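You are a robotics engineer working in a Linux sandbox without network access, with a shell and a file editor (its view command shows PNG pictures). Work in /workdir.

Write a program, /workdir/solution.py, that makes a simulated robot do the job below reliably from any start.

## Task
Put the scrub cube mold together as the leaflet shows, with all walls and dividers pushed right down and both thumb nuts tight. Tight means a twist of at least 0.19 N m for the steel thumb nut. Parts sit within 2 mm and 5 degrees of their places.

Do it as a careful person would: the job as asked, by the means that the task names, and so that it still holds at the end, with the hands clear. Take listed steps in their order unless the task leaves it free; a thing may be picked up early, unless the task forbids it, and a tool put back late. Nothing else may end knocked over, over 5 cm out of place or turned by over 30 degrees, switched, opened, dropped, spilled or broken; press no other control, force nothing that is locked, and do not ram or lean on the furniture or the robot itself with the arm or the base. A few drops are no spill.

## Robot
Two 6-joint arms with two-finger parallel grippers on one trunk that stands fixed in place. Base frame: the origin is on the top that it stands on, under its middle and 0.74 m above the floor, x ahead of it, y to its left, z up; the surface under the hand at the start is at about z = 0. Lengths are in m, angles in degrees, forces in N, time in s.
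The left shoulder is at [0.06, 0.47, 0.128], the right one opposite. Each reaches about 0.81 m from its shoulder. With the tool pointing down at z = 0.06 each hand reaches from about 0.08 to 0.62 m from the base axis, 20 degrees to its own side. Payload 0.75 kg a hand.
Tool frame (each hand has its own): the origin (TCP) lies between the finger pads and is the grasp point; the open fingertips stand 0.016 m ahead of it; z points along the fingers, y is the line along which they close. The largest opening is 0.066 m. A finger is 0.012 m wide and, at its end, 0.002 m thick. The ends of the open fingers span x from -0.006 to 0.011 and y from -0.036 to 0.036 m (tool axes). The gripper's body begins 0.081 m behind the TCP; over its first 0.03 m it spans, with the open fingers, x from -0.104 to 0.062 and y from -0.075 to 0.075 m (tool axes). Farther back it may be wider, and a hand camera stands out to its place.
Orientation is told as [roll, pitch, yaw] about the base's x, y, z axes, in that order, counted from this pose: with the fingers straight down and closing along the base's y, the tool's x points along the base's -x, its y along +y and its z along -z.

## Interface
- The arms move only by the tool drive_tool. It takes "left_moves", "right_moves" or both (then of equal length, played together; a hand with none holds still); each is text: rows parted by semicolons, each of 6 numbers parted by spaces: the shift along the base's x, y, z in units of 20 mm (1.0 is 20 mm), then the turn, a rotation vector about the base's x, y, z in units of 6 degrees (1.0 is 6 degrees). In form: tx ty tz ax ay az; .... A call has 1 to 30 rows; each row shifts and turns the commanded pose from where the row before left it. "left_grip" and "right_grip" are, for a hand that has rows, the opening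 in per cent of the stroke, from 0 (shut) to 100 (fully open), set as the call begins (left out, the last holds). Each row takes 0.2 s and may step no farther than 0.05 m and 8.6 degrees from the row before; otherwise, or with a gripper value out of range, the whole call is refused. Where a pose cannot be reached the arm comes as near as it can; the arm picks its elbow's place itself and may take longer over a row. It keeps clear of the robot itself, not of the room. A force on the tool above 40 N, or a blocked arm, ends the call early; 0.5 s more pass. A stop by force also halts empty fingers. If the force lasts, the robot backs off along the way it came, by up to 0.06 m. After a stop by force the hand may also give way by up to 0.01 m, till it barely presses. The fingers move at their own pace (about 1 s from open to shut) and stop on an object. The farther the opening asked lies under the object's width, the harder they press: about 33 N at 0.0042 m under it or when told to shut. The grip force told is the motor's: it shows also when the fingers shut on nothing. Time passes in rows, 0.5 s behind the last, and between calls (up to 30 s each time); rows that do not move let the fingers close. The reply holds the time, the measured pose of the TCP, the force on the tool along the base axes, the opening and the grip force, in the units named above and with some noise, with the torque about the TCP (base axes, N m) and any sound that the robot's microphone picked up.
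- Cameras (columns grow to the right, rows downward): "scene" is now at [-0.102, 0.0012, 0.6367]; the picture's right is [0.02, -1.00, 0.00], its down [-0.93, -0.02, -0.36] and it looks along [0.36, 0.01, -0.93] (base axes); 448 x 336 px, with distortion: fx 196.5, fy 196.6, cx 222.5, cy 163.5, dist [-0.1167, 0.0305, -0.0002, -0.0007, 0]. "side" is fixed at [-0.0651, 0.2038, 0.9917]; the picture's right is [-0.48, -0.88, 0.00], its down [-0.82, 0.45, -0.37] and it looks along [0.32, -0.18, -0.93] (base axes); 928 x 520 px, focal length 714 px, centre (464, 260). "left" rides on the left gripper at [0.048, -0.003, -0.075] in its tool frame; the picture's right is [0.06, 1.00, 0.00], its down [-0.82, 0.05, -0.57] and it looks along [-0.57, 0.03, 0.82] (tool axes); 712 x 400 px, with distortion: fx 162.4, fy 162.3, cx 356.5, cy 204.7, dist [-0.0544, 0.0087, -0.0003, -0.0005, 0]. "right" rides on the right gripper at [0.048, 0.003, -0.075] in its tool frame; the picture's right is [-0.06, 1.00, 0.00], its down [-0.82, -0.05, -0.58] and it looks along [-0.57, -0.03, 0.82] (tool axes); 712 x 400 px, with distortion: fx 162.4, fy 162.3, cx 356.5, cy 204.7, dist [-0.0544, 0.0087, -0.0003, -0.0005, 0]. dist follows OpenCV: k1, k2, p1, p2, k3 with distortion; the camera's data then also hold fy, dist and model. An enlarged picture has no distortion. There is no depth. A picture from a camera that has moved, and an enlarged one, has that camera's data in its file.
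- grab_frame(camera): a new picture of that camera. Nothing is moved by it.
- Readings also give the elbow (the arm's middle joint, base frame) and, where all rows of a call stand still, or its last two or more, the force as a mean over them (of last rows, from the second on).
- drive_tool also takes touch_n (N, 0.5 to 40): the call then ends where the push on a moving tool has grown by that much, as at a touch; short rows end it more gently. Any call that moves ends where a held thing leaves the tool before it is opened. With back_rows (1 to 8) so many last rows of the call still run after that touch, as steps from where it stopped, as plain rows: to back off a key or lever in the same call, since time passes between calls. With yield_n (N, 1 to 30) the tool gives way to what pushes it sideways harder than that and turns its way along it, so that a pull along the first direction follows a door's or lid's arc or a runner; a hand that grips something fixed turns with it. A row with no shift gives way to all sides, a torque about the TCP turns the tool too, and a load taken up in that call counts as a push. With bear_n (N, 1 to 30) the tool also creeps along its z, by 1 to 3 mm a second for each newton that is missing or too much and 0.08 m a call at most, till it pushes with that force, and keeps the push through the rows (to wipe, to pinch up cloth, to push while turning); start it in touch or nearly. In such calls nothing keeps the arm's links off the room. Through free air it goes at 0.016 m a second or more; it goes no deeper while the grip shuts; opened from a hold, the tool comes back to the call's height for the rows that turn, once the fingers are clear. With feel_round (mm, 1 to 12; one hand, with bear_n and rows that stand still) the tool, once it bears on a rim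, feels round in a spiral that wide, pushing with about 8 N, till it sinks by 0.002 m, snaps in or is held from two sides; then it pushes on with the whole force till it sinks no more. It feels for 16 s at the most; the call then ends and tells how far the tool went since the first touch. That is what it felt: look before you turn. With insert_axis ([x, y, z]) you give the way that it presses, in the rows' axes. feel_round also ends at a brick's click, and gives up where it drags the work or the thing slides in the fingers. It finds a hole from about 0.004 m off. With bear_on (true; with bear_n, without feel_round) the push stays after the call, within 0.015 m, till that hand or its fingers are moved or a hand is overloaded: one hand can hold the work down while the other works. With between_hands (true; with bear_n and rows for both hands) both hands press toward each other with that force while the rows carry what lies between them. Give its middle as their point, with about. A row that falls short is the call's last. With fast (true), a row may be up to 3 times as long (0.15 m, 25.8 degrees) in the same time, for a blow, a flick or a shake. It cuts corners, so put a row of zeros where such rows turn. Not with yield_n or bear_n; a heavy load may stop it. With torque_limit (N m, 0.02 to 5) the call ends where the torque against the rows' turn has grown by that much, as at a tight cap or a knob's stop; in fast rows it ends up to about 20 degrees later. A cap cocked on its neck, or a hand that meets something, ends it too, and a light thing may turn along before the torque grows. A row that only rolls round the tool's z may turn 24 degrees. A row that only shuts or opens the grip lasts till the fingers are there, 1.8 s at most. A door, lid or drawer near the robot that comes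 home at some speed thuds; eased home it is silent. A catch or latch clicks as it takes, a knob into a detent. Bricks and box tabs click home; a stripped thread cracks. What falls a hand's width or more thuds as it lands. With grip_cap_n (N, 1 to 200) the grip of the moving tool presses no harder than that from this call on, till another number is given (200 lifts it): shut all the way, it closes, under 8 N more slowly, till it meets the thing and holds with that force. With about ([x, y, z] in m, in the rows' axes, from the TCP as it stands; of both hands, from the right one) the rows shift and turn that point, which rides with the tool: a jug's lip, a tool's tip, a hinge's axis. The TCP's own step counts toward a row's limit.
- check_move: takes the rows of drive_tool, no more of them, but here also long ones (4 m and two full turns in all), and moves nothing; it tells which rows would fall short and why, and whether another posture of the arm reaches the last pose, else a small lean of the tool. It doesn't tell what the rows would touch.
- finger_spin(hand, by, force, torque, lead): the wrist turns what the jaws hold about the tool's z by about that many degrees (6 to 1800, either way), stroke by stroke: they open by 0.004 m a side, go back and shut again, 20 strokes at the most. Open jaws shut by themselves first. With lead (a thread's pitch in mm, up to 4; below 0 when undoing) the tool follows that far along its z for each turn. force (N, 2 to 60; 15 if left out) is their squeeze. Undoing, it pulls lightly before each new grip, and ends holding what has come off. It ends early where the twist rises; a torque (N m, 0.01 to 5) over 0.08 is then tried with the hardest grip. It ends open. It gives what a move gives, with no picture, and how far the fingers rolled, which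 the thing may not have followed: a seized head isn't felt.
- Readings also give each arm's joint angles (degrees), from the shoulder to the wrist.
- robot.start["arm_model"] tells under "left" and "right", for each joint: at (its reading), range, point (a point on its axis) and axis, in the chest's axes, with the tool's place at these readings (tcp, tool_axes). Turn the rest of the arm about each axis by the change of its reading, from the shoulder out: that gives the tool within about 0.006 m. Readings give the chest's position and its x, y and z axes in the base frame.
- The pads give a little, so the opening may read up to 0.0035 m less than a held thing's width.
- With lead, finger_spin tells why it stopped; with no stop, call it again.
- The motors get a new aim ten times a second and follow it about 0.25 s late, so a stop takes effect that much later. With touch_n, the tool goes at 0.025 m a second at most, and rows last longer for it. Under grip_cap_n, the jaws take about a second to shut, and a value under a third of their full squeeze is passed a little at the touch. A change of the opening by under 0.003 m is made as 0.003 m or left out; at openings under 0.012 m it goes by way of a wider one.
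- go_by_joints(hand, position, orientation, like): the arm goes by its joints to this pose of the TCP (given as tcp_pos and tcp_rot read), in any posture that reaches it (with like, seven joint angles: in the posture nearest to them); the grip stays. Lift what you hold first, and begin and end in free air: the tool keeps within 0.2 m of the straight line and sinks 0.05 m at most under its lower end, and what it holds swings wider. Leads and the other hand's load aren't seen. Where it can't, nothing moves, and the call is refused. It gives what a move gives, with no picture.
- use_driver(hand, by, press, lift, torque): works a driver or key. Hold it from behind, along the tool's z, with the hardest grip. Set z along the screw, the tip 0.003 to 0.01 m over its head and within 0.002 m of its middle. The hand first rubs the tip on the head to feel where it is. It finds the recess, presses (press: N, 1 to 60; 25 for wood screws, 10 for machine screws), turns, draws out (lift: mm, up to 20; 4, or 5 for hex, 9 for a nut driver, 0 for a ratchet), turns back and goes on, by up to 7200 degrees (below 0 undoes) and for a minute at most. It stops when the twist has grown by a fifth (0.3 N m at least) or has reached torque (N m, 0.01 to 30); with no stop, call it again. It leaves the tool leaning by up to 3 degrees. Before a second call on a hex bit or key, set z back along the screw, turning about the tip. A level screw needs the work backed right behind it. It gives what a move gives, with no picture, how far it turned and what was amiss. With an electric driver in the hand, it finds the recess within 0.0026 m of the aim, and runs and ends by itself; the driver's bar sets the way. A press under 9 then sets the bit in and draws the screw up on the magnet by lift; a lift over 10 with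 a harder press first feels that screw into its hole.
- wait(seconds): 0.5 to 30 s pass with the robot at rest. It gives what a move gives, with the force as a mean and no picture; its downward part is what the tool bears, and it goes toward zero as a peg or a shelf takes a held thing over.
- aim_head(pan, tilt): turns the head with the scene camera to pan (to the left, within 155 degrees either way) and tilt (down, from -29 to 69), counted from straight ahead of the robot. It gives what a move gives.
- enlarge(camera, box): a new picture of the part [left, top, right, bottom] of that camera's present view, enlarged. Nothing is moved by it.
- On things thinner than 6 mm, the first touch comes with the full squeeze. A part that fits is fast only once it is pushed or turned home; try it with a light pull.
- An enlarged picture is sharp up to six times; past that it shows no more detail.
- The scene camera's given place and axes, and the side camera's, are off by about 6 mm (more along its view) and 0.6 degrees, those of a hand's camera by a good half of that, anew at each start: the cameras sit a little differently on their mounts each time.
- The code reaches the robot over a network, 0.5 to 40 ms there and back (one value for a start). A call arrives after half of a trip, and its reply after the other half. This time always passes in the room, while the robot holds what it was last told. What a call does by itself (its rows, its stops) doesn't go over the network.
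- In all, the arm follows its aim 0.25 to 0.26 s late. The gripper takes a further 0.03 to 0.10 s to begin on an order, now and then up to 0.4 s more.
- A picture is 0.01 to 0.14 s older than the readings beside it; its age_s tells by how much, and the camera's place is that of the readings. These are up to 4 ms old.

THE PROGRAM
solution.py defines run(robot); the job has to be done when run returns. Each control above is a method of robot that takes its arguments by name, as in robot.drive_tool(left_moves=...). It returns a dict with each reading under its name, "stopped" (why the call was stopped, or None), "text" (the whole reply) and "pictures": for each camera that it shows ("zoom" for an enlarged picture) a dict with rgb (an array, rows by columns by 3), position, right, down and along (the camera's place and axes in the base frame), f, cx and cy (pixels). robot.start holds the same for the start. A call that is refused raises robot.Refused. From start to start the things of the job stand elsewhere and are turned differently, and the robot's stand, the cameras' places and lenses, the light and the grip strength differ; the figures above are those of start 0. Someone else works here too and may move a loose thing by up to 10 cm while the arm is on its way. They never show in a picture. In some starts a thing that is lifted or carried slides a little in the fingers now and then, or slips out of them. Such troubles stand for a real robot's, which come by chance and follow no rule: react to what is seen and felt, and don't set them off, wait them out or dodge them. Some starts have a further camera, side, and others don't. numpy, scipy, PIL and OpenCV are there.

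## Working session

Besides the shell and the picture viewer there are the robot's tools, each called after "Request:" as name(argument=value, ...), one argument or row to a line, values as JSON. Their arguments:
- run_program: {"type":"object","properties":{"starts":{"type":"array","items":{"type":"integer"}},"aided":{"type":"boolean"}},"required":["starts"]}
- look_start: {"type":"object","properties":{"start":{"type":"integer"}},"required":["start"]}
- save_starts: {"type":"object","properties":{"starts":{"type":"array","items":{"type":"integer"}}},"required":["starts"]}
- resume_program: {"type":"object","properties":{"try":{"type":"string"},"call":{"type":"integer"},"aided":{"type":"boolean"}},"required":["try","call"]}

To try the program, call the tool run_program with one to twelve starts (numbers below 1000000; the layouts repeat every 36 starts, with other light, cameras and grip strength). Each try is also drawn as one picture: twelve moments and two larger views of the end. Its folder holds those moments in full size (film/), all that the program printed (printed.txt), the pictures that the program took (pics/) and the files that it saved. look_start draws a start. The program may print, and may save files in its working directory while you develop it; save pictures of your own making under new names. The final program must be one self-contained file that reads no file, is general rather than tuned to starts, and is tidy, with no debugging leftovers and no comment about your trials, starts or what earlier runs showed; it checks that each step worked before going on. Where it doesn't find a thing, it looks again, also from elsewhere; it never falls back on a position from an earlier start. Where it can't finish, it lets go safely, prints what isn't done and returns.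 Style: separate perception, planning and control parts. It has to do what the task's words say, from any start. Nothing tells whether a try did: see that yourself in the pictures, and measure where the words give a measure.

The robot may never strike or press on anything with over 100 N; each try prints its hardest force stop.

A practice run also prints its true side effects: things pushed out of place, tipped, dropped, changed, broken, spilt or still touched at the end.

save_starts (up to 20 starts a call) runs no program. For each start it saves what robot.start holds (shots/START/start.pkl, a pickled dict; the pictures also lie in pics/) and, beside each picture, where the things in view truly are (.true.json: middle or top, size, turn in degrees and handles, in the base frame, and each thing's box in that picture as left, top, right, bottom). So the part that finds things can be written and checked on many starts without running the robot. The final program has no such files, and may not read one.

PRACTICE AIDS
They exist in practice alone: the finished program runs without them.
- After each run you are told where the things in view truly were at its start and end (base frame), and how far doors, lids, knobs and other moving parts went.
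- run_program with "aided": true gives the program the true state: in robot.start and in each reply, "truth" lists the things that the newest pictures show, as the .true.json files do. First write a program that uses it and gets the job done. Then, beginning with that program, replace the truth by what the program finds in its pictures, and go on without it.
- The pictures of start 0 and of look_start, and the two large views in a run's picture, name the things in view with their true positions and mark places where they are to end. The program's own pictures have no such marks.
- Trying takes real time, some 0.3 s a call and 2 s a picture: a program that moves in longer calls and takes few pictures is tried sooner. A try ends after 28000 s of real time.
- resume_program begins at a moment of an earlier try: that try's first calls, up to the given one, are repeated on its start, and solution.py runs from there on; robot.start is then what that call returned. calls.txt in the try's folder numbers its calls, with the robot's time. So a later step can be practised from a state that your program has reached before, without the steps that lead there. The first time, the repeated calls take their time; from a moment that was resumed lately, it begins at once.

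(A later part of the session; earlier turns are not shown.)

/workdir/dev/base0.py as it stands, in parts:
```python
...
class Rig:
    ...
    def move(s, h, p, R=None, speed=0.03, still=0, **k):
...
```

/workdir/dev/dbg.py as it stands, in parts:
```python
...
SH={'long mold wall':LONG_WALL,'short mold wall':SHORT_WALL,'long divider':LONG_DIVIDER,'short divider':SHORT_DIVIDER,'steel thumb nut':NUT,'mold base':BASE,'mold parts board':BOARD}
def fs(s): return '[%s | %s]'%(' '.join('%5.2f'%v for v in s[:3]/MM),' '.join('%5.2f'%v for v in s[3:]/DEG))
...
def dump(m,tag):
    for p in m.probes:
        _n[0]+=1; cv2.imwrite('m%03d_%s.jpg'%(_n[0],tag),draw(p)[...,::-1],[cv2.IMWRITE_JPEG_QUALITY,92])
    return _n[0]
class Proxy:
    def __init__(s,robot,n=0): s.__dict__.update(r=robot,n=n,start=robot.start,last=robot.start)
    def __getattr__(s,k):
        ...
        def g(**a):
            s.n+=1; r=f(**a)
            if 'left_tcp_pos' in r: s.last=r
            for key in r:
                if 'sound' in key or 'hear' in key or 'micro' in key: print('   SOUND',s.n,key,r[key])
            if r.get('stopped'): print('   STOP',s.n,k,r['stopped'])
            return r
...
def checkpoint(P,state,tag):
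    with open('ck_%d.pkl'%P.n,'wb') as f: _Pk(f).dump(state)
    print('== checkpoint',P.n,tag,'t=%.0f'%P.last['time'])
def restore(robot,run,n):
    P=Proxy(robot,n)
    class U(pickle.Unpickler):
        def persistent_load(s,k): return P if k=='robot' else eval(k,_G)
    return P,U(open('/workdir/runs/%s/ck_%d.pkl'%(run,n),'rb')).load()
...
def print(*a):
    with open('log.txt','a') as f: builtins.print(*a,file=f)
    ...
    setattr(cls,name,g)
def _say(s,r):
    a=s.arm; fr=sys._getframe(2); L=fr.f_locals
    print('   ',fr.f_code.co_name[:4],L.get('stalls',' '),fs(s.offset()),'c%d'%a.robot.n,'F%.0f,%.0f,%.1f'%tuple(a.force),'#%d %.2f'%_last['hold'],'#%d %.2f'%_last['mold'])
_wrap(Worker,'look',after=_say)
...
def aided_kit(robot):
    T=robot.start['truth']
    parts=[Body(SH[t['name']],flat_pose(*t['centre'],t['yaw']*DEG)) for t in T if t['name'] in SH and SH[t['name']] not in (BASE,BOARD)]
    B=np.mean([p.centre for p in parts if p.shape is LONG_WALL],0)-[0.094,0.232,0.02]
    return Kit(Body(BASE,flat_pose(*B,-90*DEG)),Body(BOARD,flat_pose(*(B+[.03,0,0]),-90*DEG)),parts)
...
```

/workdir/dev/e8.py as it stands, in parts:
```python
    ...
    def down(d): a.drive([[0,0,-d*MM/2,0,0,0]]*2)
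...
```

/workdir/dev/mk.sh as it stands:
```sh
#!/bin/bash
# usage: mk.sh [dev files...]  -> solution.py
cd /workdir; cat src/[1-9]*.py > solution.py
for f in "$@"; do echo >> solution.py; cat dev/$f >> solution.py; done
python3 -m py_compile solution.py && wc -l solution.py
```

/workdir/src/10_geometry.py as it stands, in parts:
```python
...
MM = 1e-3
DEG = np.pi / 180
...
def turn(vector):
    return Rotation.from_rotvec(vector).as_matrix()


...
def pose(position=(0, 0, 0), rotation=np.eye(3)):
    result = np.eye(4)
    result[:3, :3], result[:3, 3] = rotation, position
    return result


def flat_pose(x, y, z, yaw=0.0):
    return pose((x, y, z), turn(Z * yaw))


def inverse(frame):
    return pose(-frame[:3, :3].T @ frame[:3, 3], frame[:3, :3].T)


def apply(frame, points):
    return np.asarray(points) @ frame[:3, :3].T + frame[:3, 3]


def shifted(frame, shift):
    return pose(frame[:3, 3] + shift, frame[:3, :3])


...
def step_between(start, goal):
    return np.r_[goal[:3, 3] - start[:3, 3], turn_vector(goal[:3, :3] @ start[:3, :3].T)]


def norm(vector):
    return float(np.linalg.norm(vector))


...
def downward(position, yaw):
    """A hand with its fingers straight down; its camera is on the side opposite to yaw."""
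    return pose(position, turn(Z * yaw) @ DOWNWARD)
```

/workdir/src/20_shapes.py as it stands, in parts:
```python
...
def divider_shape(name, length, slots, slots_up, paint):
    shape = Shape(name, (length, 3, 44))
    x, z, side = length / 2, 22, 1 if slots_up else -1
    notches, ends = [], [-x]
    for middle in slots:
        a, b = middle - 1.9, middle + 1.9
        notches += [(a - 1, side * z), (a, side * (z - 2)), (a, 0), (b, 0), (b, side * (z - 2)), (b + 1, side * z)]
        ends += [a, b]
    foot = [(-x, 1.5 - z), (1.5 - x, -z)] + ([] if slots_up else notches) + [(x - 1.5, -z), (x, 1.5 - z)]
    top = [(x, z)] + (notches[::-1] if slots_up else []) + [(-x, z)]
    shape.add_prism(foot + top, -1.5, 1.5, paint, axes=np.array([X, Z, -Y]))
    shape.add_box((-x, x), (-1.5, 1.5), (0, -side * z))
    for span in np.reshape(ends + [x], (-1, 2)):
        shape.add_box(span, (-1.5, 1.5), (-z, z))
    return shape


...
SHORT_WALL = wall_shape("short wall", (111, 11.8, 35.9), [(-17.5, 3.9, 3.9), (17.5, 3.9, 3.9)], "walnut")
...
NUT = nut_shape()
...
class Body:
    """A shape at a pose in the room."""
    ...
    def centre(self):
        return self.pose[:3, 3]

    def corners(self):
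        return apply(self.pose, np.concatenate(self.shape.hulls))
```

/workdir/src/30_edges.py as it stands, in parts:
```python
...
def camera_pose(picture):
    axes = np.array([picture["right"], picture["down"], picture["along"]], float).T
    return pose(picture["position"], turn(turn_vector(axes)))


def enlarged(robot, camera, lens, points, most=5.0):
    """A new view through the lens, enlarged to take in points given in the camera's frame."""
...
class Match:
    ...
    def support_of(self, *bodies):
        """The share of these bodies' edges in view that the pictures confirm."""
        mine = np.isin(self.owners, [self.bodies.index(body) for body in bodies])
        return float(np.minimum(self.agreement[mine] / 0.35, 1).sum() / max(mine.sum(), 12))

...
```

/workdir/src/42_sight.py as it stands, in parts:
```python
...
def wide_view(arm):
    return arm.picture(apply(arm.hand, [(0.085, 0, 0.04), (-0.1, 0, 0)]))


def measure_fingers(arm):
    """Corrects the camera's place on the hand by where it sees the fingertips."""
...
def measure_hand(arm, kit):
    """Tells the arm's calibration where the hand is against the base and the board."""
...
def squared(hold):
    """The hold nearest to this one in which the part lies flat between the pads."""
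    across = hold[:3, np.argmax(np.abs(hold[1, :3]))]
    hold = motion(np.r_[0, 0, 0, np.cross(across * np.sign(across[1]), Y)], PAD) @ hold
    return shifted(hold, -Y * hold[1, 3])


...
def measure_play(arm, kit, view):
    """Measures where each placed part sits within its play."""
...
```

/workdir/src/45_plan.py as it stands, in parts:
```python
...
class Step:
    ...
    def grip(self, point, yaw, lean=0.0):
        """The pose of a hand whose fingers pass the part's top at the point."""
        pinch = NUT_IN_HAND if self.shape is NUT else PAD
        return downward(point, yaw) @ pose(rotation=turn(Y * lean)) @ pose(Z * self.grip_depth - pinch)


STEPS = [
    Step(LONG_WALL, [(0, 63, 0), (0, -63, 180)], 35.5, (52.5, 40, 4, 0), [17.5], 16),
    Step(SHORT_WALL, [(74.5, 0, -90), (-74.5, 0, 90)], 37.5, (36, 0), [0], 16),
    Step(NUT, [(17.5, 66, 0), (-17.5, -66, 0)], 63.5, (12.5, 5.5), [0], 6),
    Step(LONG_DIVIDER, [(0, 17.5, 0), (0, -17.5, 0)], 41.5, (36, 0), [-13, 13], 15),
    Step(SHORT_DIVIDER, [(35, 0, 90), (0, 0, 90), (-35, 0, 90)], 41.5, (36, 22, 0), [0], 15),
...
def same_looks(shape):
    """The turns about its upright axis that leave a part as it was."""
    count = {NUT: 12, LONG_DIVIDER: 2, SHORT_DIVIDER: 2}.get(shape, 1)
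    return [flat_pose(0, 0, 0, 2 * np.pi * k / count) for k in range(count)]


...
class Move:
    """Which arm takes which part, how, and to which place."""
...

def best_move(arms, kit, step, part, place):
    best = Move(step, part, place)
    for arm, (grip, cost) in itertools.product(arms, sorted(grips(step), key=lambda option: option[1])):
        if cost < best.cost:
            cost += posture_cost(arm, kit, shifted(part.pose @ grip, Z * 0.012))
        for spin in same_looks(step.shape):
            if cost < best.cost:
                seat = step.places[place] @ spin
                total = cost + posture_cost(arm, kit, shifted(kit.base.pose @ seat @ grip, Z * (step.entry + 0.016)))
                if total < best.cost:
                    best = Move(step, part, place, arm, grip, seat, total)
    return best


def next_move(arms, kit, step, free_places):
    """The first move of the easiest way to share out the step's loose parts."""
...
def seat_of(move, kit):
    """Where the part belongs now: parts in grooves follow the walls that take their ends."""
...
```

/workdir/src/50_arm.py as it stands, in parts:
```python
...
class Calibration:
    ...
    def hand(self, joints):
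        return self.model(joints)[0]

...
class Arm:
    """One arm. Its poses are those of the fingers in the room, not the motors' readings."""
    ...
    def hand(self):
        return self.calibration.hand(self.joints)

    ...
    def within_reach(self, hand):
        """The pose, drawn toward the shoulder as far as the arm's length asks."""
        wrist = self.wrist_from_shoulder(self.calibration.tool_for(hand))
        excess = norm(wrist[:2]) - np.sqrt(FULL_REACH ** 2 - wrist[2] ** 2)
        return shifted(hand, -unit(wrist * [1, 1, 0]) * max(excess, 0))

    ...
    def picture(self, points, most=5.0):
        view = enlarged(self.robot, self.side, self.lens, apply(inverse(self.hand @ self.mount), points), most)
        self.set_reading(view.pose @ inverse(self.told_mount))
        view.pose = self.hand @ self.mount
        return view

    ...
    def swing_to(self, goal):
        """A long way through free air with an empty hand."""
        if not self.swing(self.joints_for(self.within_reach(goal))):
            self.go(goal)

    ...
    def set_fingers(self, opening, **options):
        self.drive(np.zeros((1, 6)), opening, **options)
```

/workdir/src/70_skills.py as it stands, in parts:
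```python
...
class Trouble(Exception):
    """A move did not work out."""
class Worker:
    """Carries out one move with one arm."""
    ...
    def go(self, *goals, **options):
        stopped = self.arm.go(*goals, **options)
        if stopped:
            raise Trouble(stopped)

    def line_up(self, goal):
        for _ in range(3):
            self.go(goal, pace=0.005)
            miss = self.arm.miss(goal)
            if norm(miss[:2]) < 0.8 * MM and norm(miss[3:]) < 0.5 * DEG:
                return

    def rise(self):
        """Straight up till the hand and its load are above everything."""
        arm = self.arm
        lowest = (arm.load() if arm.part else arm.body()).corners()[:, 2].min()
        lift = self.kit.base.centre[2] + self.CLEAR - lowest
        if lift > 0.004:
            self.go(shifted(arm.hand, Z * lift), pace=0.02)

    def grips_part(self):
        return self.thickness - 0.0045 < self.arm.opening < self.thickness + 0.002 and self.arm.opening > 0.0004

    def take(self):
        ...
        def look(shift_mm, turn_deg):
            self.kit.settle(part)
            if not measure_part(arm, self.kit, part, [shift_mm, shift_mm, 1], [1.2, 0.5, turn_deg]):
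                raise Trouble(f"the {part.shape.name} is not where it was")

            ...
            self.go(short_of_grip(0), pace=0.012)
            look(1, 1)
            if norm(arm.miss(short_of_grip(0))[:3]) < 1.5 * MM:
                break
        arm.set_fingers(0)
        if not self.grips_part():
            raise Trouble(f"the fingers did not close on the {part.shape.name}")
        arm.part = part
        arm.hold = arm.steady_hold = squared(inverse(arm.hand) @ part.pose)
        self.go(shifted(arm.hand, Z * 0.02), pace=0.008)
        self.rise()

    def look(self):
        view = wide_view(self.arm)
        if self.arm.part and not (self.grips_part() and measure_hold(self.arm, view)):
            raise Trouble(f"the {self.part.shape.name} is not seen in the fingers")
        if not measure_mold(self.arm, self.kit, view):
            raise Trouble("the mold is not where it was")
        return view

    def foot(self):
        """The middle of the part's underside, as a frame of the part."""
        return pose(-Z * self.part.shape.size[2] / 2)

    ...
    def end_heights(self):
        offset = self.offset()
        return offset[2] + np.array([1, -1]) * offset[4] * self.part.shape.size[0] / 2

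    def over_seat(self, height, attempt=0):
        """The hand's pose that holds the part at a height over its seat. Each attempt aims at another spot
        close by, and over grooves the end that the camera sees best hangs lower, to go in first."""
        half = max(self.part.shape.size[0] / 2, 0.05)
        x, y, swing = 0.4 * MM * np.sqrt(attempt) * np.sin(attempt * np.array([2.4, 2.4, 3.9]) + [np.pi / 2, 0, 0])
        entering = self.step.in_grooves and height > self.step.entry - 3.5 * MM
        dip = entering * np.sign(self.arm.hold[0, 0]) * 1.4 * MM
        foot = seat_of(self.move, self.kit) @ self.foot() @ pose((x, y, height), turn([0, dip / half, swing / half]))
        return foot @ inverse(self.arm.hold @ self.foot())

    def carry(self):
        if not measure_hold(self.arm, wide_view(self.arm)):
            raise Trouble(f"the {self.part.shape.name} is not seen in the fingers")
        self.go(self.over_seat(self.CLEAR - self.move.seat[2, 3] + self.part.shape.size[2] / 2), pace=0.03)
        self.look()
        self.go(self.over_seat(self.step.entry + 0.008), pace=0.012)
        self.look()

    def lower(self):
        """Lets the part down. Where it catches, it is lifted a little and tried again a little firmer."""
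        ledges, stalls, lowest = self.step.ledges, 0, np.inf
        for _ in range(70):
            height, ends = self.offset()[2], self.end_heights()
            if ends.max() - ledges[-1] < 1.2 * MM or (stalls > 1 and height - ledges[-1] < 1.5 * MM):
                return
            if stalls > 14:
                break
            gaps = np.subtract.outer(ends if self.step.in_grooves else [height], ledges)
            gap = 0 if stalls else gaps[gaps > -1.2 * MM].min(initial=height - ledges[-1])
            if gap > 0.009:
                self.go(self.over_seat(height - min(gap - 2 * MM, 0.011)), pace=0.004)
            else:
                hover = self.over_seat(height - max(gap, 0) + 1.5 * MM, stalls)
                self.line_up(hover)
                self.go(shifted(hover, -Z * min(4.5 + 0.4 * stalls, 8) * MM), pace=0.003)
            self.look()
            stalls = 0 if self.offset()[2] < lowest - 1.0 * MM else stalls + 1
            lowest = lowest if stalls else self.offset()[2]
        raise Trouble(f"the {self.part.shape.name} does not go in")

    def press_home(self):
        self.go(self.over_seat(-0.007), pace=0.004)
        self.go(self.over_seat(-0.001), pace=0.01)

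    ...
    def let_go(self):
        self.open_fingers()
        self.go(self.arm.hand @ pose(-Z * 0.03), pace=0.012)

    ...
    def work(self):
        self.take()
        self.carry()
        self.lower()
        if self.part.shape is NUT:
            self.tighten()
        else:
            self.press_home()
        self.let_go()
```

View /tmp/a.png

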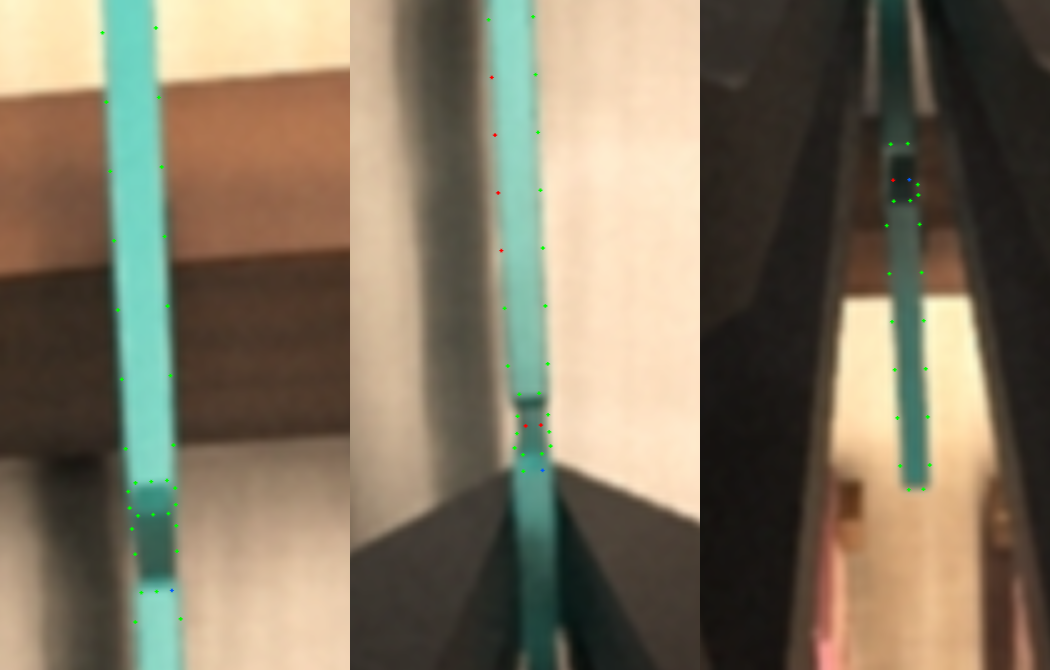

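```bash
cd /workdir && python3 - <<'E'
p='dev/dbg.py'; s=open(p).read()
s=s.replace("""            if 'left_tcp_pos' in r: s.last=r
""","""            if 'left_tcp_pos' in r: s.last=r
            if r.get('truth'): s.truth=r['truth']
""").replace("last=robot.start)","last=robot.start,truth=robot.start.get('truth'))")
s=s.replace("""'#%d %.2f'%_last['mold'])""","""'#%d %.2f'%_last['mold'],_true(s.arm.robot,s.part))""")
s=s.replace("def _say(","""def _true(P,part):
    T=[t for t in P.truth or [] if SH.get(t['name']) is part.shape]
    if not T: return ''
    t=min(T,key=lambda t:norm(t['centre']-part.centre)); z=part.corners()[:,2]
    return 'T %s %s'%(((t['centre']-part.centre)/MM).round(1),((t['foot_top_z']-np.r_[z.min(),z.max()])/MM).round(1))+' foot %.0f'%(t['foot_top_z'][0]/MM)
def _say(""")
open(p,'w').write(s)
p='src/20_shapes.py'; s=open(p).read()
s=s.replace("notches += [(a - 1, side * z), (a, side * (z - 2)), (a, 0), (b, 0), (b, side * (z - 2)), (b + 1, side * z)]","""mouth, throat = side * z, side * (z - 2)
        notches += [(a - 0.8, mouth), (a, throat), (a, 0), (b, 0), (b, throat), (b + 0.8, mouth)]""")
open(p,'w').write(s)
E
cat > dev/e14.py <<'E'
def run(robot):
    global STATE
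    P,(STATE,w)=restore(robot,'019_start3',434); kit,arms=STATE; a=w.arm
    w.look()
    for dy in (2.5,):
        for h in (41,39,37,35,33,31):
            w.line_up(shifted(w.over_seat(41),Z*(h-41*1000)*MM+X*dy*MM) if 0 else shifted(w.over_seat(0.041),Z*(h-41)*MM+X*dy*MM)); w.look(); print(fs(step_between(inverse(w.move.grip),a.hold)))
            if h in (41,35,31):
                for x in (-50,-20,30): a.picture(apply(w.part.pose,[(x*MM,0,0.022)]),4)
E
dev/mk.sh dbg.py e14.py
```

```text
1379 solution.py
```

Request:
resume_program(
  try="019_start3",
  call=434,
  aided=true,
)

```text
start 3: the program ran to its end; ended at 437 s after 27 calls; force stops 0; side effects: mould long0 is still touched; picture: runs/021_start3/film.png
truly, at the start (base frame, m): long mold wall middle [0.382, 0.307, 0.029], turned -90.0 degrees; short mold wall middle [0.257, 0.307, 0.027], turned -90.0 degrees; long divider middle [0.341, -0.15, 0.031], turned -90.0 degrees; long mold wall middle [0.32, 0.307, 0.029], turned -90.0 degrees; short mold wall middle [0.175, 0.355, 0.027], turned 165.0 degrees; long divider middle [0.386, -0.15, 0.031], turned -90.0 degrees; short divider middle [0.208, -0.15, 0.031], turned -90.0 degrees; short divider middle [0.253, -0.15, 0.031], turned -90.0 degrees; short divider middle [0.296, -0.15, 0.031], turned -90.0 degrees; steel thumb nut middle [0.371, 0.084, 0.017], turned -108.0 degrees; steel thumb nut middle [0.388, 0.134, 0.017], turned -121.0 degrees; mold base middle [0.257, 0.075, 0.043], turned -90.0 degrees; mold parts board middle [0.287, 0.075, 0.011], turned -90.0 degrees; mold leaflet middle [0.526, 0.092, 0.133], turned -91.0 degrees
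truly, at the end (base frame, m): long mold wall middle [0.194, 0.075, 0.045], turned 90.0 degrees; short mold wall middle [0.257, 0.15, 0.047], turned 0.0 degrees; long divider middle [0.275, 0.075, 0.079], turned -90.0 degrees; long mold wall middle [0.32, 0.074, 0.045], turned -90.0 degrees; short mold wall middle [0.257, 0.0, 0.047], turned 179.0 degrees; long divider middle [0.24, 0.076, 0.051], turned -90.0 degrees; short divider middle [0.208, -0.15, 0.031], turned -90.0 degrees; short divider middle [0.253, -0.15, 0.031], turned -90.0 degrees; short divider middle [0.296, -0.15, 0.031], turned -90.0 degrees; steel thumb nut middle [0.323, 0.057, 0.073], turned -178.0 degrees; steel thumb nut middle [0.191, 0.093, 0.073], turned -83.0 degrees; mold base middle [0.257, 0.075, 0.043], turned -90.0 degrees; mold parts board middle [0.287, 0.075, 0.011], turned -90.0 degrees; mold leaflet middle [0.526, 0.092, 0.133], turned -91.0 degrees
```

```bash
cd /workdir && cat runs/021_start3/log.txt | cut -c1-170
```

```text
    run   [ 1.14  0.40 44.50 | -0.01 -1.17  0.24] c435 F1,1,3.8 #0 0.95 #0 0.93 T [ 0.3 -0.   0.3] [-0.2  0.9] foot 72
    run   [-0.58  3.22 41.65 |  0.09 -0.81 -0.07] c438 F-5,-12,-2.3 #0 0.95 #0 0.93 T [ 0.1 -0.2  0.3] [-0.5  0.1] foot 69
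[ 2.23 -0.05 -1.88 |  0.00  0.34  0.20]
    run   [-0.28  1.38 39.60 | -0.05 -1.08 -0.04] c443 F0,2,3.6 #0 0.95 #0 0.93 T [0.2 0.7 0.2] [-0.5  0.8] foot 67
[ 2.22 -0.05 -1.88 |  0.03  0.35  0.20]
    run   [-0.29  2.52 37.80 |  0.01 -1.09 -0.06] c445 F-0,1,4.1 #0 0.95 #0 0.93 T [ 0.2  0.7 -0.1] [-0.7  0.5] foot 65
[ 2.23 -0.05 -1.92 |  0.01  0.34  0.21]
    run   [-0.58  2.72 37.44 |  0.02 -0.97 -0.06] c447 F1,2,5.6 #0 0.96 #0 0.93 T [0.1 0.5 0.3] [-0.5  0.1] foot 65
[ 2.23 -0.05 -1.92 |  0.01  0.42  0.20]
    run   [-1.86  1.65 35.11 |  0.02  0.00  0.57] c454 F-2,-3,1.8 #1 0.93 #2 0.93 T [0.1 0.6 0.7] [-0.3  0.7] foot 64
[ 2.40 -0.10 -1.96 | -0.01  1.17  0.01]
    run   [-0.03  0.86 28.26 | -0.04 -1.20  0.13] c458 F7,20,0.6 #0 0.96 #0 0.93 T [-0.5 -0.1 -0.5] [ 0.1 -0.1] foot 56
[ 2.37 -0.10 -2.19 |  0.12  1.27 -0.00]
```

```bash
cd /workdir && cp -r src old/src_021 && python3 - <<'E'
p='src/45_plan.py'; s=open(p).read()
s=s.replace('''        return downward(point, yaw) @ pose(rotation=turn(Y * lean)) @ pose(Z * self.grip_depth - pinch)
''','''        return downward(point, yaw) @ pose(rotation=turn(Y * lean)) @ pose(Z * self.grip_depth - pinch)

    def has_entered(self, part, seat):
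        """Whether the part is on its stud or in its grooves, on the way down to the seat."""
        offset = inverse(seat) @ part.pose
        in_line = offset[2, 2] > np.cos(12 * DEG) and (self.shape is NUT or offset[0, 0] > np.cos(12 * DEG))
        return in_line and norm(offset[:2, 3]) < 5 * MM and offset[2, 3] < self.entry - 2 * MM
''')
s=s.replace('''def best_move(arms, kit, step, part, place):
    best = Move(step, part, place)
''','''def best_move(arms, kit, step, part, place):
    best = Move(step, part, place)
    seats = [step.places[place] @ spin for spin in same_looks(step.shape)]
    entered = [seat for seat in seats if step.has_entered(part, kit.base.pose @ seat)]
''')
s=s.replace('''        for spin in same_looks(step.shape):
            if cost < best.cost:
                seat = step.places[place] @ spin
''','''        for seat in entered or seats:
            if cost < best.cost:
''')
s=s.replace('''                    best = Move(step, part, place, arm, grip, seat, total)
    return best''','''                    best = Move(step, part, place, arm, grip, seat, total)
    best.cost -= 500 * bool(entered)
    return best''')
open(p,'w').write(s)

p='src/70_skills.py'; s=open(p).read()
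s=s.replace('''        arm.hold = arm.steady_hold = squared(inverse(arm.hand) @ part.pose)
        self.go(shifted(arm.hand, Z * 0.02), pace=0.008)
        self.rise()
''','''        arm.hold = arm.steady_hold = squared(inverse(arm.hand) @ part.pose)
''')
s=s.replace('''    def carry(self):
''','''    def has_entered(self):
        return self.step.has_entered(self.part, self.kit.base.pose @ self.move.seat)

    def carry(self):
        self.go(shifted(self.arm.hand, Z * 0.02), pace=0.008)
        self.rise()
''')
s=s.replace('''        self.go(self.over_seat(self.step.entry + 0.008), pace=0.012)
        self.look()
''','''        self.go(self.over_seat(self.step.entry + 0.008), pace=0.012)
''')
a=s.index('    def over_seat('); b=s.index('    def has_entered')
s=s[:a]+'''    def dip(self, height):
        """Over grooves, the end that the camera sees best hangs lower, to go in first."""
        entering = self.step.in_grooves and height > self.step.entry - 3.5 * MM
        return entering * np.sign(self.arm.hold[0, 0]) * 1.4 * MM

    def height(self):
        """How high the part is over its seat; in grooves, the end that lags behind counts."""
        height = self.offset()[2]
        return (self.end_heights() - np.array([1, -1]) * self.dip(height)).max() if self.step.in_grooves else height

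    def over_seat(self, height, attempt=0):
        """The hand's pose that holds the part at a height over its seat; each attempt aims at another spot."""
        half = max(self.part.shape.size[0] / 2, 0.05)
        x, y, swing = 0.4 * MM * np.sqrt(attempt) * np.sin(attempt * np.array([2.4, 2.4, 3.9]) + [np.pi / 2, 0, 0])
        aim = pose((x, y, height), turn([0, self.dip(height) / half, swing / half]))
        return seat_of(self.move, self.kit) @ self.foot() @ aim @ inverse(self.arm.hold @ self.foot())

'''+s[b:]
a=s.index('    def lower('); b=s.index('    def press_home')
s=s[:a]+'''    def lower(self):
        """Lets the part down. Where it catches, it is lifted a little and tried again a little firmer."""
        ledges, stalls, lowest = self.step.ledges, 0, np.inf
        for _ in range(70):
            self.look()
            height, ends = self.height(), self.end_heights()
            stalls = 0 if height < lowest - 1.0 * MM else stalls + 1
            lowest = lowest if stalls else height
            if ends.max() - ledges[-1] < 1.2 * MM or (stalls > 1 and ends.mean() - ledges[-1] < 1.5 * MM):
                return
            binds = self.step.in_grooves and ends.max() < self.step.entry - 2 * MM and abs(self.offset()[4]) > 4 * DEG
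            if binds or stalls > 14:
                break
            gaps = np.subtract.outer(ends if self.step.in_grooves else [height], ledges)
            gap = 0 if stalls else gaps[gaps > -1.2 * MM].min(initial=height - ledges[-1])
            if gap > 0.009:
                self.go(self.over_seat(height - min(gap - 2 * MM, 0.005 + self.thickness / 3)), pace=0.004)
            else:
                hover = self.over_seat(height - max(gap, 0) + 1.5 * MM, stalls)
                self.line_up(hover)
                self.go(shifted(hover, -Z * min(4.5 + 0.4 * stalls, 8) * MM), pace=0.003)
        raise Trouble(f"the {self.part.shape.name} does not go in")

'''+s[b:]
s=s.replace('''        self.take()
        self.carry()
        self.lower()
        if self.part.shape is NUT:''','''        if not (self.part.shape is NUT and self.has_entered()):
            self.take()
            if not self.has_entered():
                self.carry()
            self.lower()
        if self.part.shape is NUT:''')
open(p,'w').write(s)
E
cat > dev/e15.py <<'E'
def park(a):
    s=1 if a.side=='left' else -1
    if a.hand[2,3]<0.12: a.go(a.within_reach(shifted(a.hand,Z*(0.14-a.hand[2,3]))))
    a.swing_to(downward([0.28,0.5 if s>0 else -0.36,0.22],-s*10*DEG))
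def calibrate(a,kit):
    B=kit.base.centre; s=1 if a.side=='left' else -1
    a.swing_to(a.within_reach(downward(B+[0,0.04*s,0.12],-90*s*DEG))); a.set_fingers(0.04)
    print('fingers',measure_fingers(a),fs(step_between(a.told_mount,a.mount)))
    for d,yaw in (([0,0.1*s,0.18],-90*s),([-0.04,0.05*s,0.13],0),([0,0.02*s,0.13],70*s),([0.02,0.05*s,0.13],-160*s)):
        a.swing_to(a.within_reach(downward(B+d,yaw*DEG))); a.set_fingers(0.04); h=copy.deepcopy(a.calibration); print(measure_hand(a,kit),fs(step_between(h.hand(a.joints),a.hand)))
def pics(P,kit,more=[]):
    P.aim_head(pan=15,tilt=62); lens=P.grab_frame(camera='scene')['pictures']['scene']; C=inverse(camera_pose(lens)); T=P.truth
    print('PICS',P.n); pickle.dump(T,open('truth_%d.pkl'%P.n,'wb'))
    for x,y,z in [(0.3,0.1,1.8),(0.3,-0.12,3),(0.3,0.1,3),(0.26,0.34,3),(*kit.base.centre[:2],6)]+[(*p.centre[:2],6) for p in more]: enlarged(P,'scene',lens,apply(C,[(x,y,0.02)]),z)
    return T
def run(robot):
    try: run1(robot)
    finally: pickle.dump(MISS,open('miss.pkl','wb'))
def run1(robot):
    global STATE
    P=Proxy(robot); kit=aided_kit(robot); arms=[Arm(P,'left'),Arm(P,'right')]; STATE=[kit,arms]
    park(arms[0]); park(arms[1]); pics(P,kit,[p for p in kit.loose if p.shape in (SHORT_WALL,NUT)]); calibrate(arms[1],kit); park(arms[1]); calibrate(arms[0],kit); last=arms[0]; bad=0
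    for step in STEPS:
        free=list(range(len(step.places)))
        while free:
            checkpoint(P,STATE,step.shape.name)
            mv=next_move(arms,kit,step,free); print('MOVE',step.shape.name,mv.arm.side,mv.place,'cost %.1f'%mv.cost,'lean %.0f'%np.degrees(np.arcsin(mv.grip[2,0])))
            if mv.arm is not last: park(last)
            last=mv.arm; w=Worker(mv,kit)
            try:
                w.work(); free.remove(mv.place); kit.loose.remove(mv.part); kit.placed[mv.part]=mv.seat; mv.part.pose=kit.base.pose@mv.seat
                w.go(shifted(last.hand,np.r_[kit.base.centre[:2]-last.hand[:2,3]-0.03*last.hand[:2,0],0.15-last.hand[2,3]]),opening=0.066)
                m=measure_play(last,kit,w.look()); print('  PLAY #%d'%dump(m,'play'),' '.join('%.2f'%m.support_of(p) for p in kit.placed),fs(w.offset()))
            except Trouble as e:
                print('TROUBLE',step.shape.name,e,'hand',last.hand[:3,3]/MM); checkpoint(P,[STATE,w],'trouble'); wide_view(last); bad+=1
                if last.part and w.grips_part() and not w.has_entered(): return
                w.let_go(); w.rise(); park(last); T=pics(P,kit)
                T=[t for t in T if SH.get(t['name']) is step.shape and all(norm(t['centre']-p.centre)>0.006 for p in kit.placed)]
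                print('FOUND',[(t['centre'],t['yaw'],t['tilt']) for t in T])
                new=[Body(step.shape,flat_pose(*t['centre'],t['yaw']*DEG)) for t in T]; pics(P,kit,new)
                if bad>4 or any(t['tilt']>12 for t in T) or step.shape is NUT: return
                kit.loose=[p for p in kit.loose if p.shape is not step.shape]+new
    park(last); pics(P,kit); print('DONE')
E
dev/mk.sh dbg.py e15.py
```

```text
1433 solution.py
```

Request:
run_program(
  starts=[1,2,3,26,9,10,12,13],
  aided=true,
)

```text
start 1: the program ran to its end; ended at 605 s after 672 calls; force stops 0; side effects: none; picture: runs/022_start1/film.png
truly, at the start (base frame, m): long mold wall middle [0.432, 0.307, 0.029], turned -90.0 degrees; short mold wall middle [0.307, 0.307, 0.027], turned -90.0 degrees; long divider middle [0.391, -0.15, 0.031], turned -90.0 degrees; long mold wall middle [0.37, 0.307, 0.029], turned -90.0 degrees; short mold wall middle [0.21, 0.347, 0.027], turned -35.0 degrees; long divider middle [0.436, -0.15, 0.031], turned -90.0 degrees; short divider middle [0.258, -0.15, 0.031], turned -90.0 degrees; short divider middle [0.303, -0.15, 0.031], turned -90.0 degrees; short divider middle [0.346, -0.15, 0.031], turned -90.0 degrees; steel thumb nut middle [0.434, 0.04, 0.017], turned 0.0 degrees; steel thumb nut middle [0.445, 0.143, 0.017], turned 83.0 degrees; mold base middle [0.307, 0.075, 0.043], turned -90.0 degrees; mold parts board middle [0.337, 0.075, 0.011], turned -90.0 degrees; mold leaflet middle [0.578, 0.076, 0.133], turned -92.0 degrees
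truly, at the end (base frame, m): long mold wall middle [0.245, 0.074, 0.045], turned 90.0 degrees; short mold wall middle [0.308, 0.0, 0.047], turned 180.0 degrees; long divider middle [0.29, 0.074, 0.051], turned -90.0 degrees; long mold wall middle [0.371, 0.074, 0.045], turned -90.0 degrees; short mold wall middle [0.308, 0.149, 0.047], turned 0.0 degrees; long divider middle [0.325, 0.074, 0.051], turned -90.0 degrees; short divider middle [0.308, 0.074, 0.051], turned 0.0 degrees; short divider middle [0.308, 0.109, 0.051], turned 0.0 degrees; short divider middle [0.308, 0.039, 0.051], turned 180.0 degrees; steel thumb nut middle [0.242, 0.092, 0.073], turned 21.0 degrees; steel thumb nut middle [0.374, 0.057, 0.073], turned 10.0 degrees

start 2: the program ran to its end; ended at 608 s after 669 calls; force stops 0; side effects: none; picture: runs/022_start2/film.png
truly, at the start (base frame, m): long mold wall middle [0.382, 0.307, 0.029], turned -90.0 degrees; short mold wall middle [0.257, 0.307, 0.027], turned -90.0 degrees; long divider middle [0.341, -0.15, 0.031], turned -90.0 degrees; long mold wall middle [0.32, 0.307, 0.029], turned -90.0 degrees; short mold wall middle [0.029, 0.197, 0.018], turned -87.0 degrees; long divider middle [0.386, -0.15, 0.031], turned -90.0 degrees; short divider middle [0.208, -0.15, 0.031], turned -90.0 degrees; short divider middle [0.253, -0.15, 0.031], turned -90.0 degrees; short divider middle [0.296, -0.15, 0.031], turned -90.0 degrees; steel thumb nut middle [0.395, 0.029, 0.017], turned 163.0 degrees; steel thumb nut middle [0.385, 0.168, 0.017], turned -22.0 degrees; mold leaflet middle [0.52, 0.075, 0.133], turned -90.0 degrees; mold base middle [0.257, 0.075, 0.043], turned -90.0 degrees; mold parts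 board middle [0.287, 0.075, 0.011], turned -90.0 degrees
truly, at the end (base frame, m): long mold wall middle [0.184, 0.084, 0.045], turned 92.0 degrees; short mold wall middle [0.249, 0.011, 0.047], turned -178.0 degrees; long divider middle [0.265, 0.087, 0.051], turned -88.0 degrees; long mold wall middle [0.31, 0.088, 0.045], turned -88.0 degrees; short mold wall middle [0.245, 0.161, 0.047], turned 2.0 degrees; long divider middle [0.23, 0.085, 0.051], turned -88.0 degrees; short divider middle [0.247, 0.086, 0.051], turned 2.0 degrees; short divider middle [0.246, 0.121, 0.051], turned 2.0 degrees; short divider middle [0.248, 0.051, 0.051], turned 2.0 degrees; steel thumb nut middle [0.181, 0.101, 0.073], turned 173.0 degrees; steel thumb nut middle [0.314, 0.071, 0.073], turned -72.0 degrees

start 3: the program ran to its end; ended at 566 s after 619 calls; force stops 0; side effects: none; picture: runs/022_start3/film.png
truly, at the start (base frame, m): long mold wall middle [0.382, 0.307, 0.029], turned -90.0 degrees; short mold wall middle [0.257, 0.307, 0.027], turned -90.0 degrees; long divider middle [0.341, -0.15, 0.031], turned -90.0 degrees; long mold wall middle [0.32, 0.307, 0.029], turned -90.0 degrees; short mold wall middle [0.175, 0.355, 0.027], turned 165.0 degrees; long divider middle [0.386, -0.15, 0.031], turned -90.0 degrees; short divider middle [0.208, -0.15, 0.031], turned -90.0 degrees; short divider middle [0.253, -0.15, 0.031], turned -90.0 degrees; short divider middle [0.296, -0.15, 0.031], turned -90.0 degrees; steel thumb nut middle [0.371, 0.084, 0.017], turned -108.0 degrees; steel thumb nut middle [0.388, 0.134, 0.017], turned -121.0 degrees; mold base middle [0.257, 0.075, 0.043], turned -90.0 degrees; mold parts board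 middle [0.287, 0.075, 0.011], turned -90.0 degrees; mold leaflet middle [0.526, 0.092, 0.133], turned -91.0 degrees
truly, at the end (base frame, m): long mold wall middle [0.193, 0.076, 0.045], turned 90.0 degrees; short mold wall middle [0.256, 0.151, 0.047], turned 0.0 degrees; long divider middle [0.274, 0.077, 0.051], turned -90.0 degrees; long mold wall middle [0.319, 0.077, 0.045], turned -90.0 degrees; short mold wall middle [0.257, 0.002, 0.047], turned -180.0 degrees; long divider middle [0.239, 0.076, 0.051], turned -89.0 degrees; short divider middle [0.256, 0.111, 0.051], turned 0.0 degrees; short divider middle [0.257, 0.076, 0.051], turned 0.0 degrees; short divider middle [0.257, 0.041, 0.051], turned 0.0 degrees; steel thumb nut middle [0.322, 0.059, 0.073], turned -167.0 degrees; steel thumb nut middle [0.19, 0.094, 0.073], turned -91.0 degrees

start 26: the program ran to its end; ended at 922 s after 1206 calls; force stops 0; side effects: none; picture: runs/022_start26/film.png
truly, at the start (base frame, m): long mold wall middle [0.432, 0.357, 0.029], turned -90.0 degrees; short mold wall middle [0.307, 0.357, 0.027], turned -90.0 degrees; long divider middle [0.391, -0.1, 0.031], turned -90.0 degrees; long mold wall middle [0.37, 0.357, 0.029], turned -90.0 degrees; short mold wall middle [0.221, 0.442, 0.027], turned -119.0 degrees; long divider middle [0.436, -0.1, 0.031], turned -90.0 degrees; short divider middle [0.258, -0.1, 0.031], turned -90.0 degrees; short divider middle [0.303, -0.1, 0.031], turned -90.0 degrees; short divider middle [0.346, -0.1, 0.031], turned -90.0 degrees; steel thumb nut middle [0.434, 0.09, 0.017], turned 0.0 degrees; steel thumb nut middle [0.429, 0.151, 0.017], turned -99.0 degrees; mold base middle [0.307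, 0.125, 0.043], turned -90.0 degrees; mold parts board middle [0.337, 0.125, 0.011], turned -90.0 degrees; mold leaflet middle [0.57, 0.125, 0.133], turned -90.0 degrees
truly, at the end (base frame, m): long mold wall middle [0.246, 0.123, 0.045], turned 90.0 degrees; short mold wall middle [0.309, 0.197, 0.047], turned 0.0 degrees; long divider middle [0.292, 0.122, 0.051], turned -90.0 degrees; long mold wall middle [0.372, 0.122, 0.045], turned -90.0 degrees; short mold wall middle [0.31, 0.048, 0.047], turned 180.0 degrees; long divider middle [0.327, 0.122, 0.051], turned -90.0 degrees; short divider middle [0.309, 0.123, 0.077], turned -1.0 degrees; short divider middle [0.304, -0.101, 0.031], turned -90.0 degrees; short divider middle [0.347, -0.101, 0.031], turned -90.0 degrees; steel thumb nut middle [0.243, 0.141, 0.073], turned -129.0 degrees; steel thumb nut middle [0.375, 0.105, 0.073], turned -158.0 degrees; mold base middle [0.309, 0.123, 0.043], turned -90.0 degrees; mold parts board middle [0.338, 0.124, 0.011], turned -90.0 degrees

start 9: the program ran to its end; ended at 568 s after 618 calls; force stops 0; side effects: none; picture: runs/022_start9/film.png
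truly, at the start (base frame, m): long mold wall middle [0.382, 0.307, 0.029], turned -90.0 degrees; short mold wall middle [0.257, 0.307, 0.027], turned -90.0 degrees; long divider middle [0.341, -0.15, 0.031], turned -90.0 degrees; long mold wall middle [0.32, 0.307, 0.029], turned -90.0 degrees; short mold wall middle [0.169, 0.344, 0.027], turned -126.0 degrees; long divider middle [0.386, -0.15, 0.031], turned -90.0 degrees; short divider middle [0.208, -0.15, 0.031], turned -90.0 degrees; short divider middle [0.253, -0.15, 0.031], turned -90.0 degrees; short divider middle [0.296, -0.15, 0.031], turned -90.0 degrees; steel thumb nut middle [0.384, 0.04, 0.017], turned 0.0 degrees; steel thumb nut middle [0.384, 0.11, 0.017], turned 0.0 degrees; mold leaflet middle [0.526, 0.063, 0.133], turned -92.0 degrees; mold base middle [0.257, 0.075, 0.043], turned -90.0 degrees; mold parts board middle [0.287, 0.075, 0.011], turned -90.0 degrees
truly, at the end (base frame, m): long mold wall middle [0.194, 0.076, 0.045], turned 91.0 degrees; short mold wall middle [0.258, 0.003, 0.047], turned -179.0 degrees; long divider middle [0.274, 0.077, 0.051], turned -89.0 degrees; long mold wall middle [0.32, 0.078, 0.045], turned -89.0 degrees; short mold wall middle [0.256, 0.152, 0.047], turned 1.0 degrees; long divider middle [0.239, 0.077, 0.051], turned -89.0 degrees; short divider middle [0.257, 0.112, 0.051], turned 1.0 degrees; short divider middle [0.257, 0.077, 0.051], turned 1.0 degrees; short divider middle [0.257, 0.042, 0.051], turned 1.0 degrees; steel thumb nut middle [0.191, 0.094, 0.073], turned 12.0 degrees; steel thumb nut middle [0.323, 0.06, 0.073], turned -29.0 degrees

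start 10: the program ran to its end; ended at 523 s after 594 calls; force stops 0; side effects: none; picture: runs/022_start10/film.png
truly, at the start (base frame, m): long mold wall middle [0.432, 0.357, 0.029], turned -90.0 degrees; short mold wall middle [0.307, 0.357, 0.027], turned -90.0 degrees; long divider middle [0.391, -0.1, 0.031], turned -90.0 degrees; long mold wall middle [0.37, 0.357, 0.029], turned -90.0 degrees; short mold wall middle [0.209, 0.401, 0.027], turned -132.0 degrees; long divider middle [0.436, -0.1, 0.031], turned -90.0 degrees; short divider middle [0.258, -0.1, 0.031], turned -90.0 degrees; short divider middle [0.303, -0.1, 0.031], turned -90.0 degrees; short divider middle [0.346, -0.1, 0.031], turned -90.0 degrees; steel thumb nut middle [0.419, 0.074, 0.017], turned -65.0 degrees; steel thumb nut middle [0.44, 0.204, 0.017], turned -38.0 degrees; mold base middle [0.307, 0.125, 0.043], turned -90.0 degrees; mold parts board middle [0.337, 0.125, 0.011], turned -90.0 degrees; mold leaflet middle [0.57, 0.125, 0.133], turned -90.0 degrees
truly, at the end (base frame, m): long mold wall middle [0.243, 0.127, 0.045], turned 90.0 degrees; short mold wall middle [0.305, 0.202, 0.047], turned 1.0 degrees; long divider middle [0.391, -0.1, 0.031], turned -90.0 degrees; long mold wall middle [0.369, 0.129, 0.045], turned -89.0 degrees; short mold wall middle [0.306, 0.053, 0.047], turned -179.0 degrees; long divider middle [0.291, 0.133, 0.07], turned -91.0 degrees; short divider middle [0.258, -0.1, 0.031], turned -90.0 degrees; short divider middle [0.303, -0.1, 0.031], turned -90.0 degrees; short divider middle [0.346, -0.1, 0.031], turned -90.0 degrees; steel thumb nut middle [0.372, 0.111, 0.073], turned -67.0 degrees; steel thumb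 nut middle [0.24, 0.144, 0.073], turned 69.0 degrees; mold base middle [0.306, 0.127, 0.043], turned -89.0 degrees; mold parts board middle [0.337, 0.125, 0.011], turned -90.0 degrees

start 12: the program ran to its end; ended at 582 s after 647 calls; force stops 0; side effects: none; picture: runs/022_start12/film.png
truly, at the start (base frame, m): long mold wall middle [0.382, 0.307, 0.029], turned -90.0 degrees; short mold wall middle [0.257, 0.307, 0.027], turned -90.0 degrees; long divider middle [0.341, -0.15, 0.031], turned -90.0 degrees; long mold wall middle [0.32, 0.307, 0.029], turned -90.0 degrees; short mold wall middle [0.191, 0.352, 0.027], turned 123.0 degrees; long divider middle [0.386, -0.15, 0.031], turned -90.0 degrees; short divider middle [0.208, -0.15, 0.031], turned -90.0 degrees; short divider middle [0.253, -0.15, 0.031], turned -90.0 degrees; short divider middle [0.296, -0.15, 0.031], turned -90.0 degrees; steel thumb nut middle [0.381, 0.032, 0.017], turned -87.0 degrees; steel thumb nut middle [0.384, 0.085, 0.017], turned -13.0 degrees; mold leaflet middle [0.52, 0.075, 0.133], turned -90.0 degrees; mold parts board middle [0.287, 0.075, 0.011], turned -90.0 degrees; mold base middle [0.257, 0.075, 0.043], turned -90.0 degrees
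truly, at the end (base frame, m): long mold wall middle [0.194, 0.074, 0.045], turned 89.0 degrees; short mold wall middle [0.257, 0.149, 0.047], turned 0.0 degrees; long divider middle [0.24, 0.074, 0.051], turned 90.0 degrees; long mold wall middle [0.32, 0.074, 0.045], turned -90.0 degrees; short mold wall middle [0.257, 0.0, 0.047], turned 180.0 degrees; long divider middle [0.274, 0.074, 0.051], turned -90.0 degrees; short divider middle [0.257, 0.074, 0.051], turned 0.0 degrees; short divider middle [0.257, 0.109, 0.051], turned 0.0 degrees; short divider middle [0.257, 0.039, 0.051], turned 0.0 degrees; steel thumb nut middle [0.323, 0.057, 0.073], turned -130.0 degrees; steel thumb nut middle [0.191, 0.092, 0.073], turned -70.0 degrees

start 13: the program ran to its end; ended at 689 s after 780 calls; force stops 0; side effects: none; picture: runs/022_start13/film.png
truly, at the start (base frame, m): long mold wall middle [0.382, 0.307, 0.029], turned -90.0 degrees; short mold wall middle [0.257, 0.307, 0.027], turned -90.0 degrees; long divider middle [0.341, -0.15, 0.031], turned -90.0 degrees; long mold wall middle [0.32, 0.307, 0.029], turned -90.0 degrees; short mold wall middle [0.168, 0.349, 0.027], turned -126.0 degrees; long divider middle [0.386, -0.15, 0.031], turned -90.0 degrees; short divider middle [0.208, -0.15, 0.031], turned -90.0 degrees; short divider middle [0.253, -0.15, 0.031], turned -90.0 degrees; short divider middle [0.296, -0.15, 0.031], turned -90.0 degrees; steel thumb nut middle [0.384, 0.04, 0.017], turned 0.0 degrees; steel thumb nut middle [0.378, 0.121, 0.017], turned -80.0 degrees; mold base middle [0.257, 0.075, 0.043], turned -90.0 degrees; mold parts board middle [0.287, 0.075, 0.011], turned -90.0 degrees; mold leaflet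 middle [0.523, 0.079, 0.133], turned -91.0 degrees
truly, at the end (base frame, m): long mold wall middle [0.192, 0.074, 0.045], turned 92.0 degrees; short mold wall middle [0.257, 0.001, 0.047], turned -178.0 degrees; long divider middle [0.272, 0.076, 0.051], turned -88.0 degrees; long mold wall middle [0.318, 0.077, 0.045], turned -89.0 degrees; short mold wall middle [0.252, 0.15, 0.047], turned 2.0 degrees; long divider middle [0.237, 0.075, 0.051], turned -88.0 degrees; short divider middle [0.255, 0.076, 0.051], turned 1.0 degrees; short divider middle [0.254, 0.111, 0.051], turned 1.0 degrees; short divider middle [0.256, 0.041, 0.051], turned 1.0 degrees; steel thumb nut middle [0.189, 0.091, 0.073], turned 12.0 degrees; steel thumb nut middle [0.322, 0.059, 0.073], turned -105.0 degrees
```

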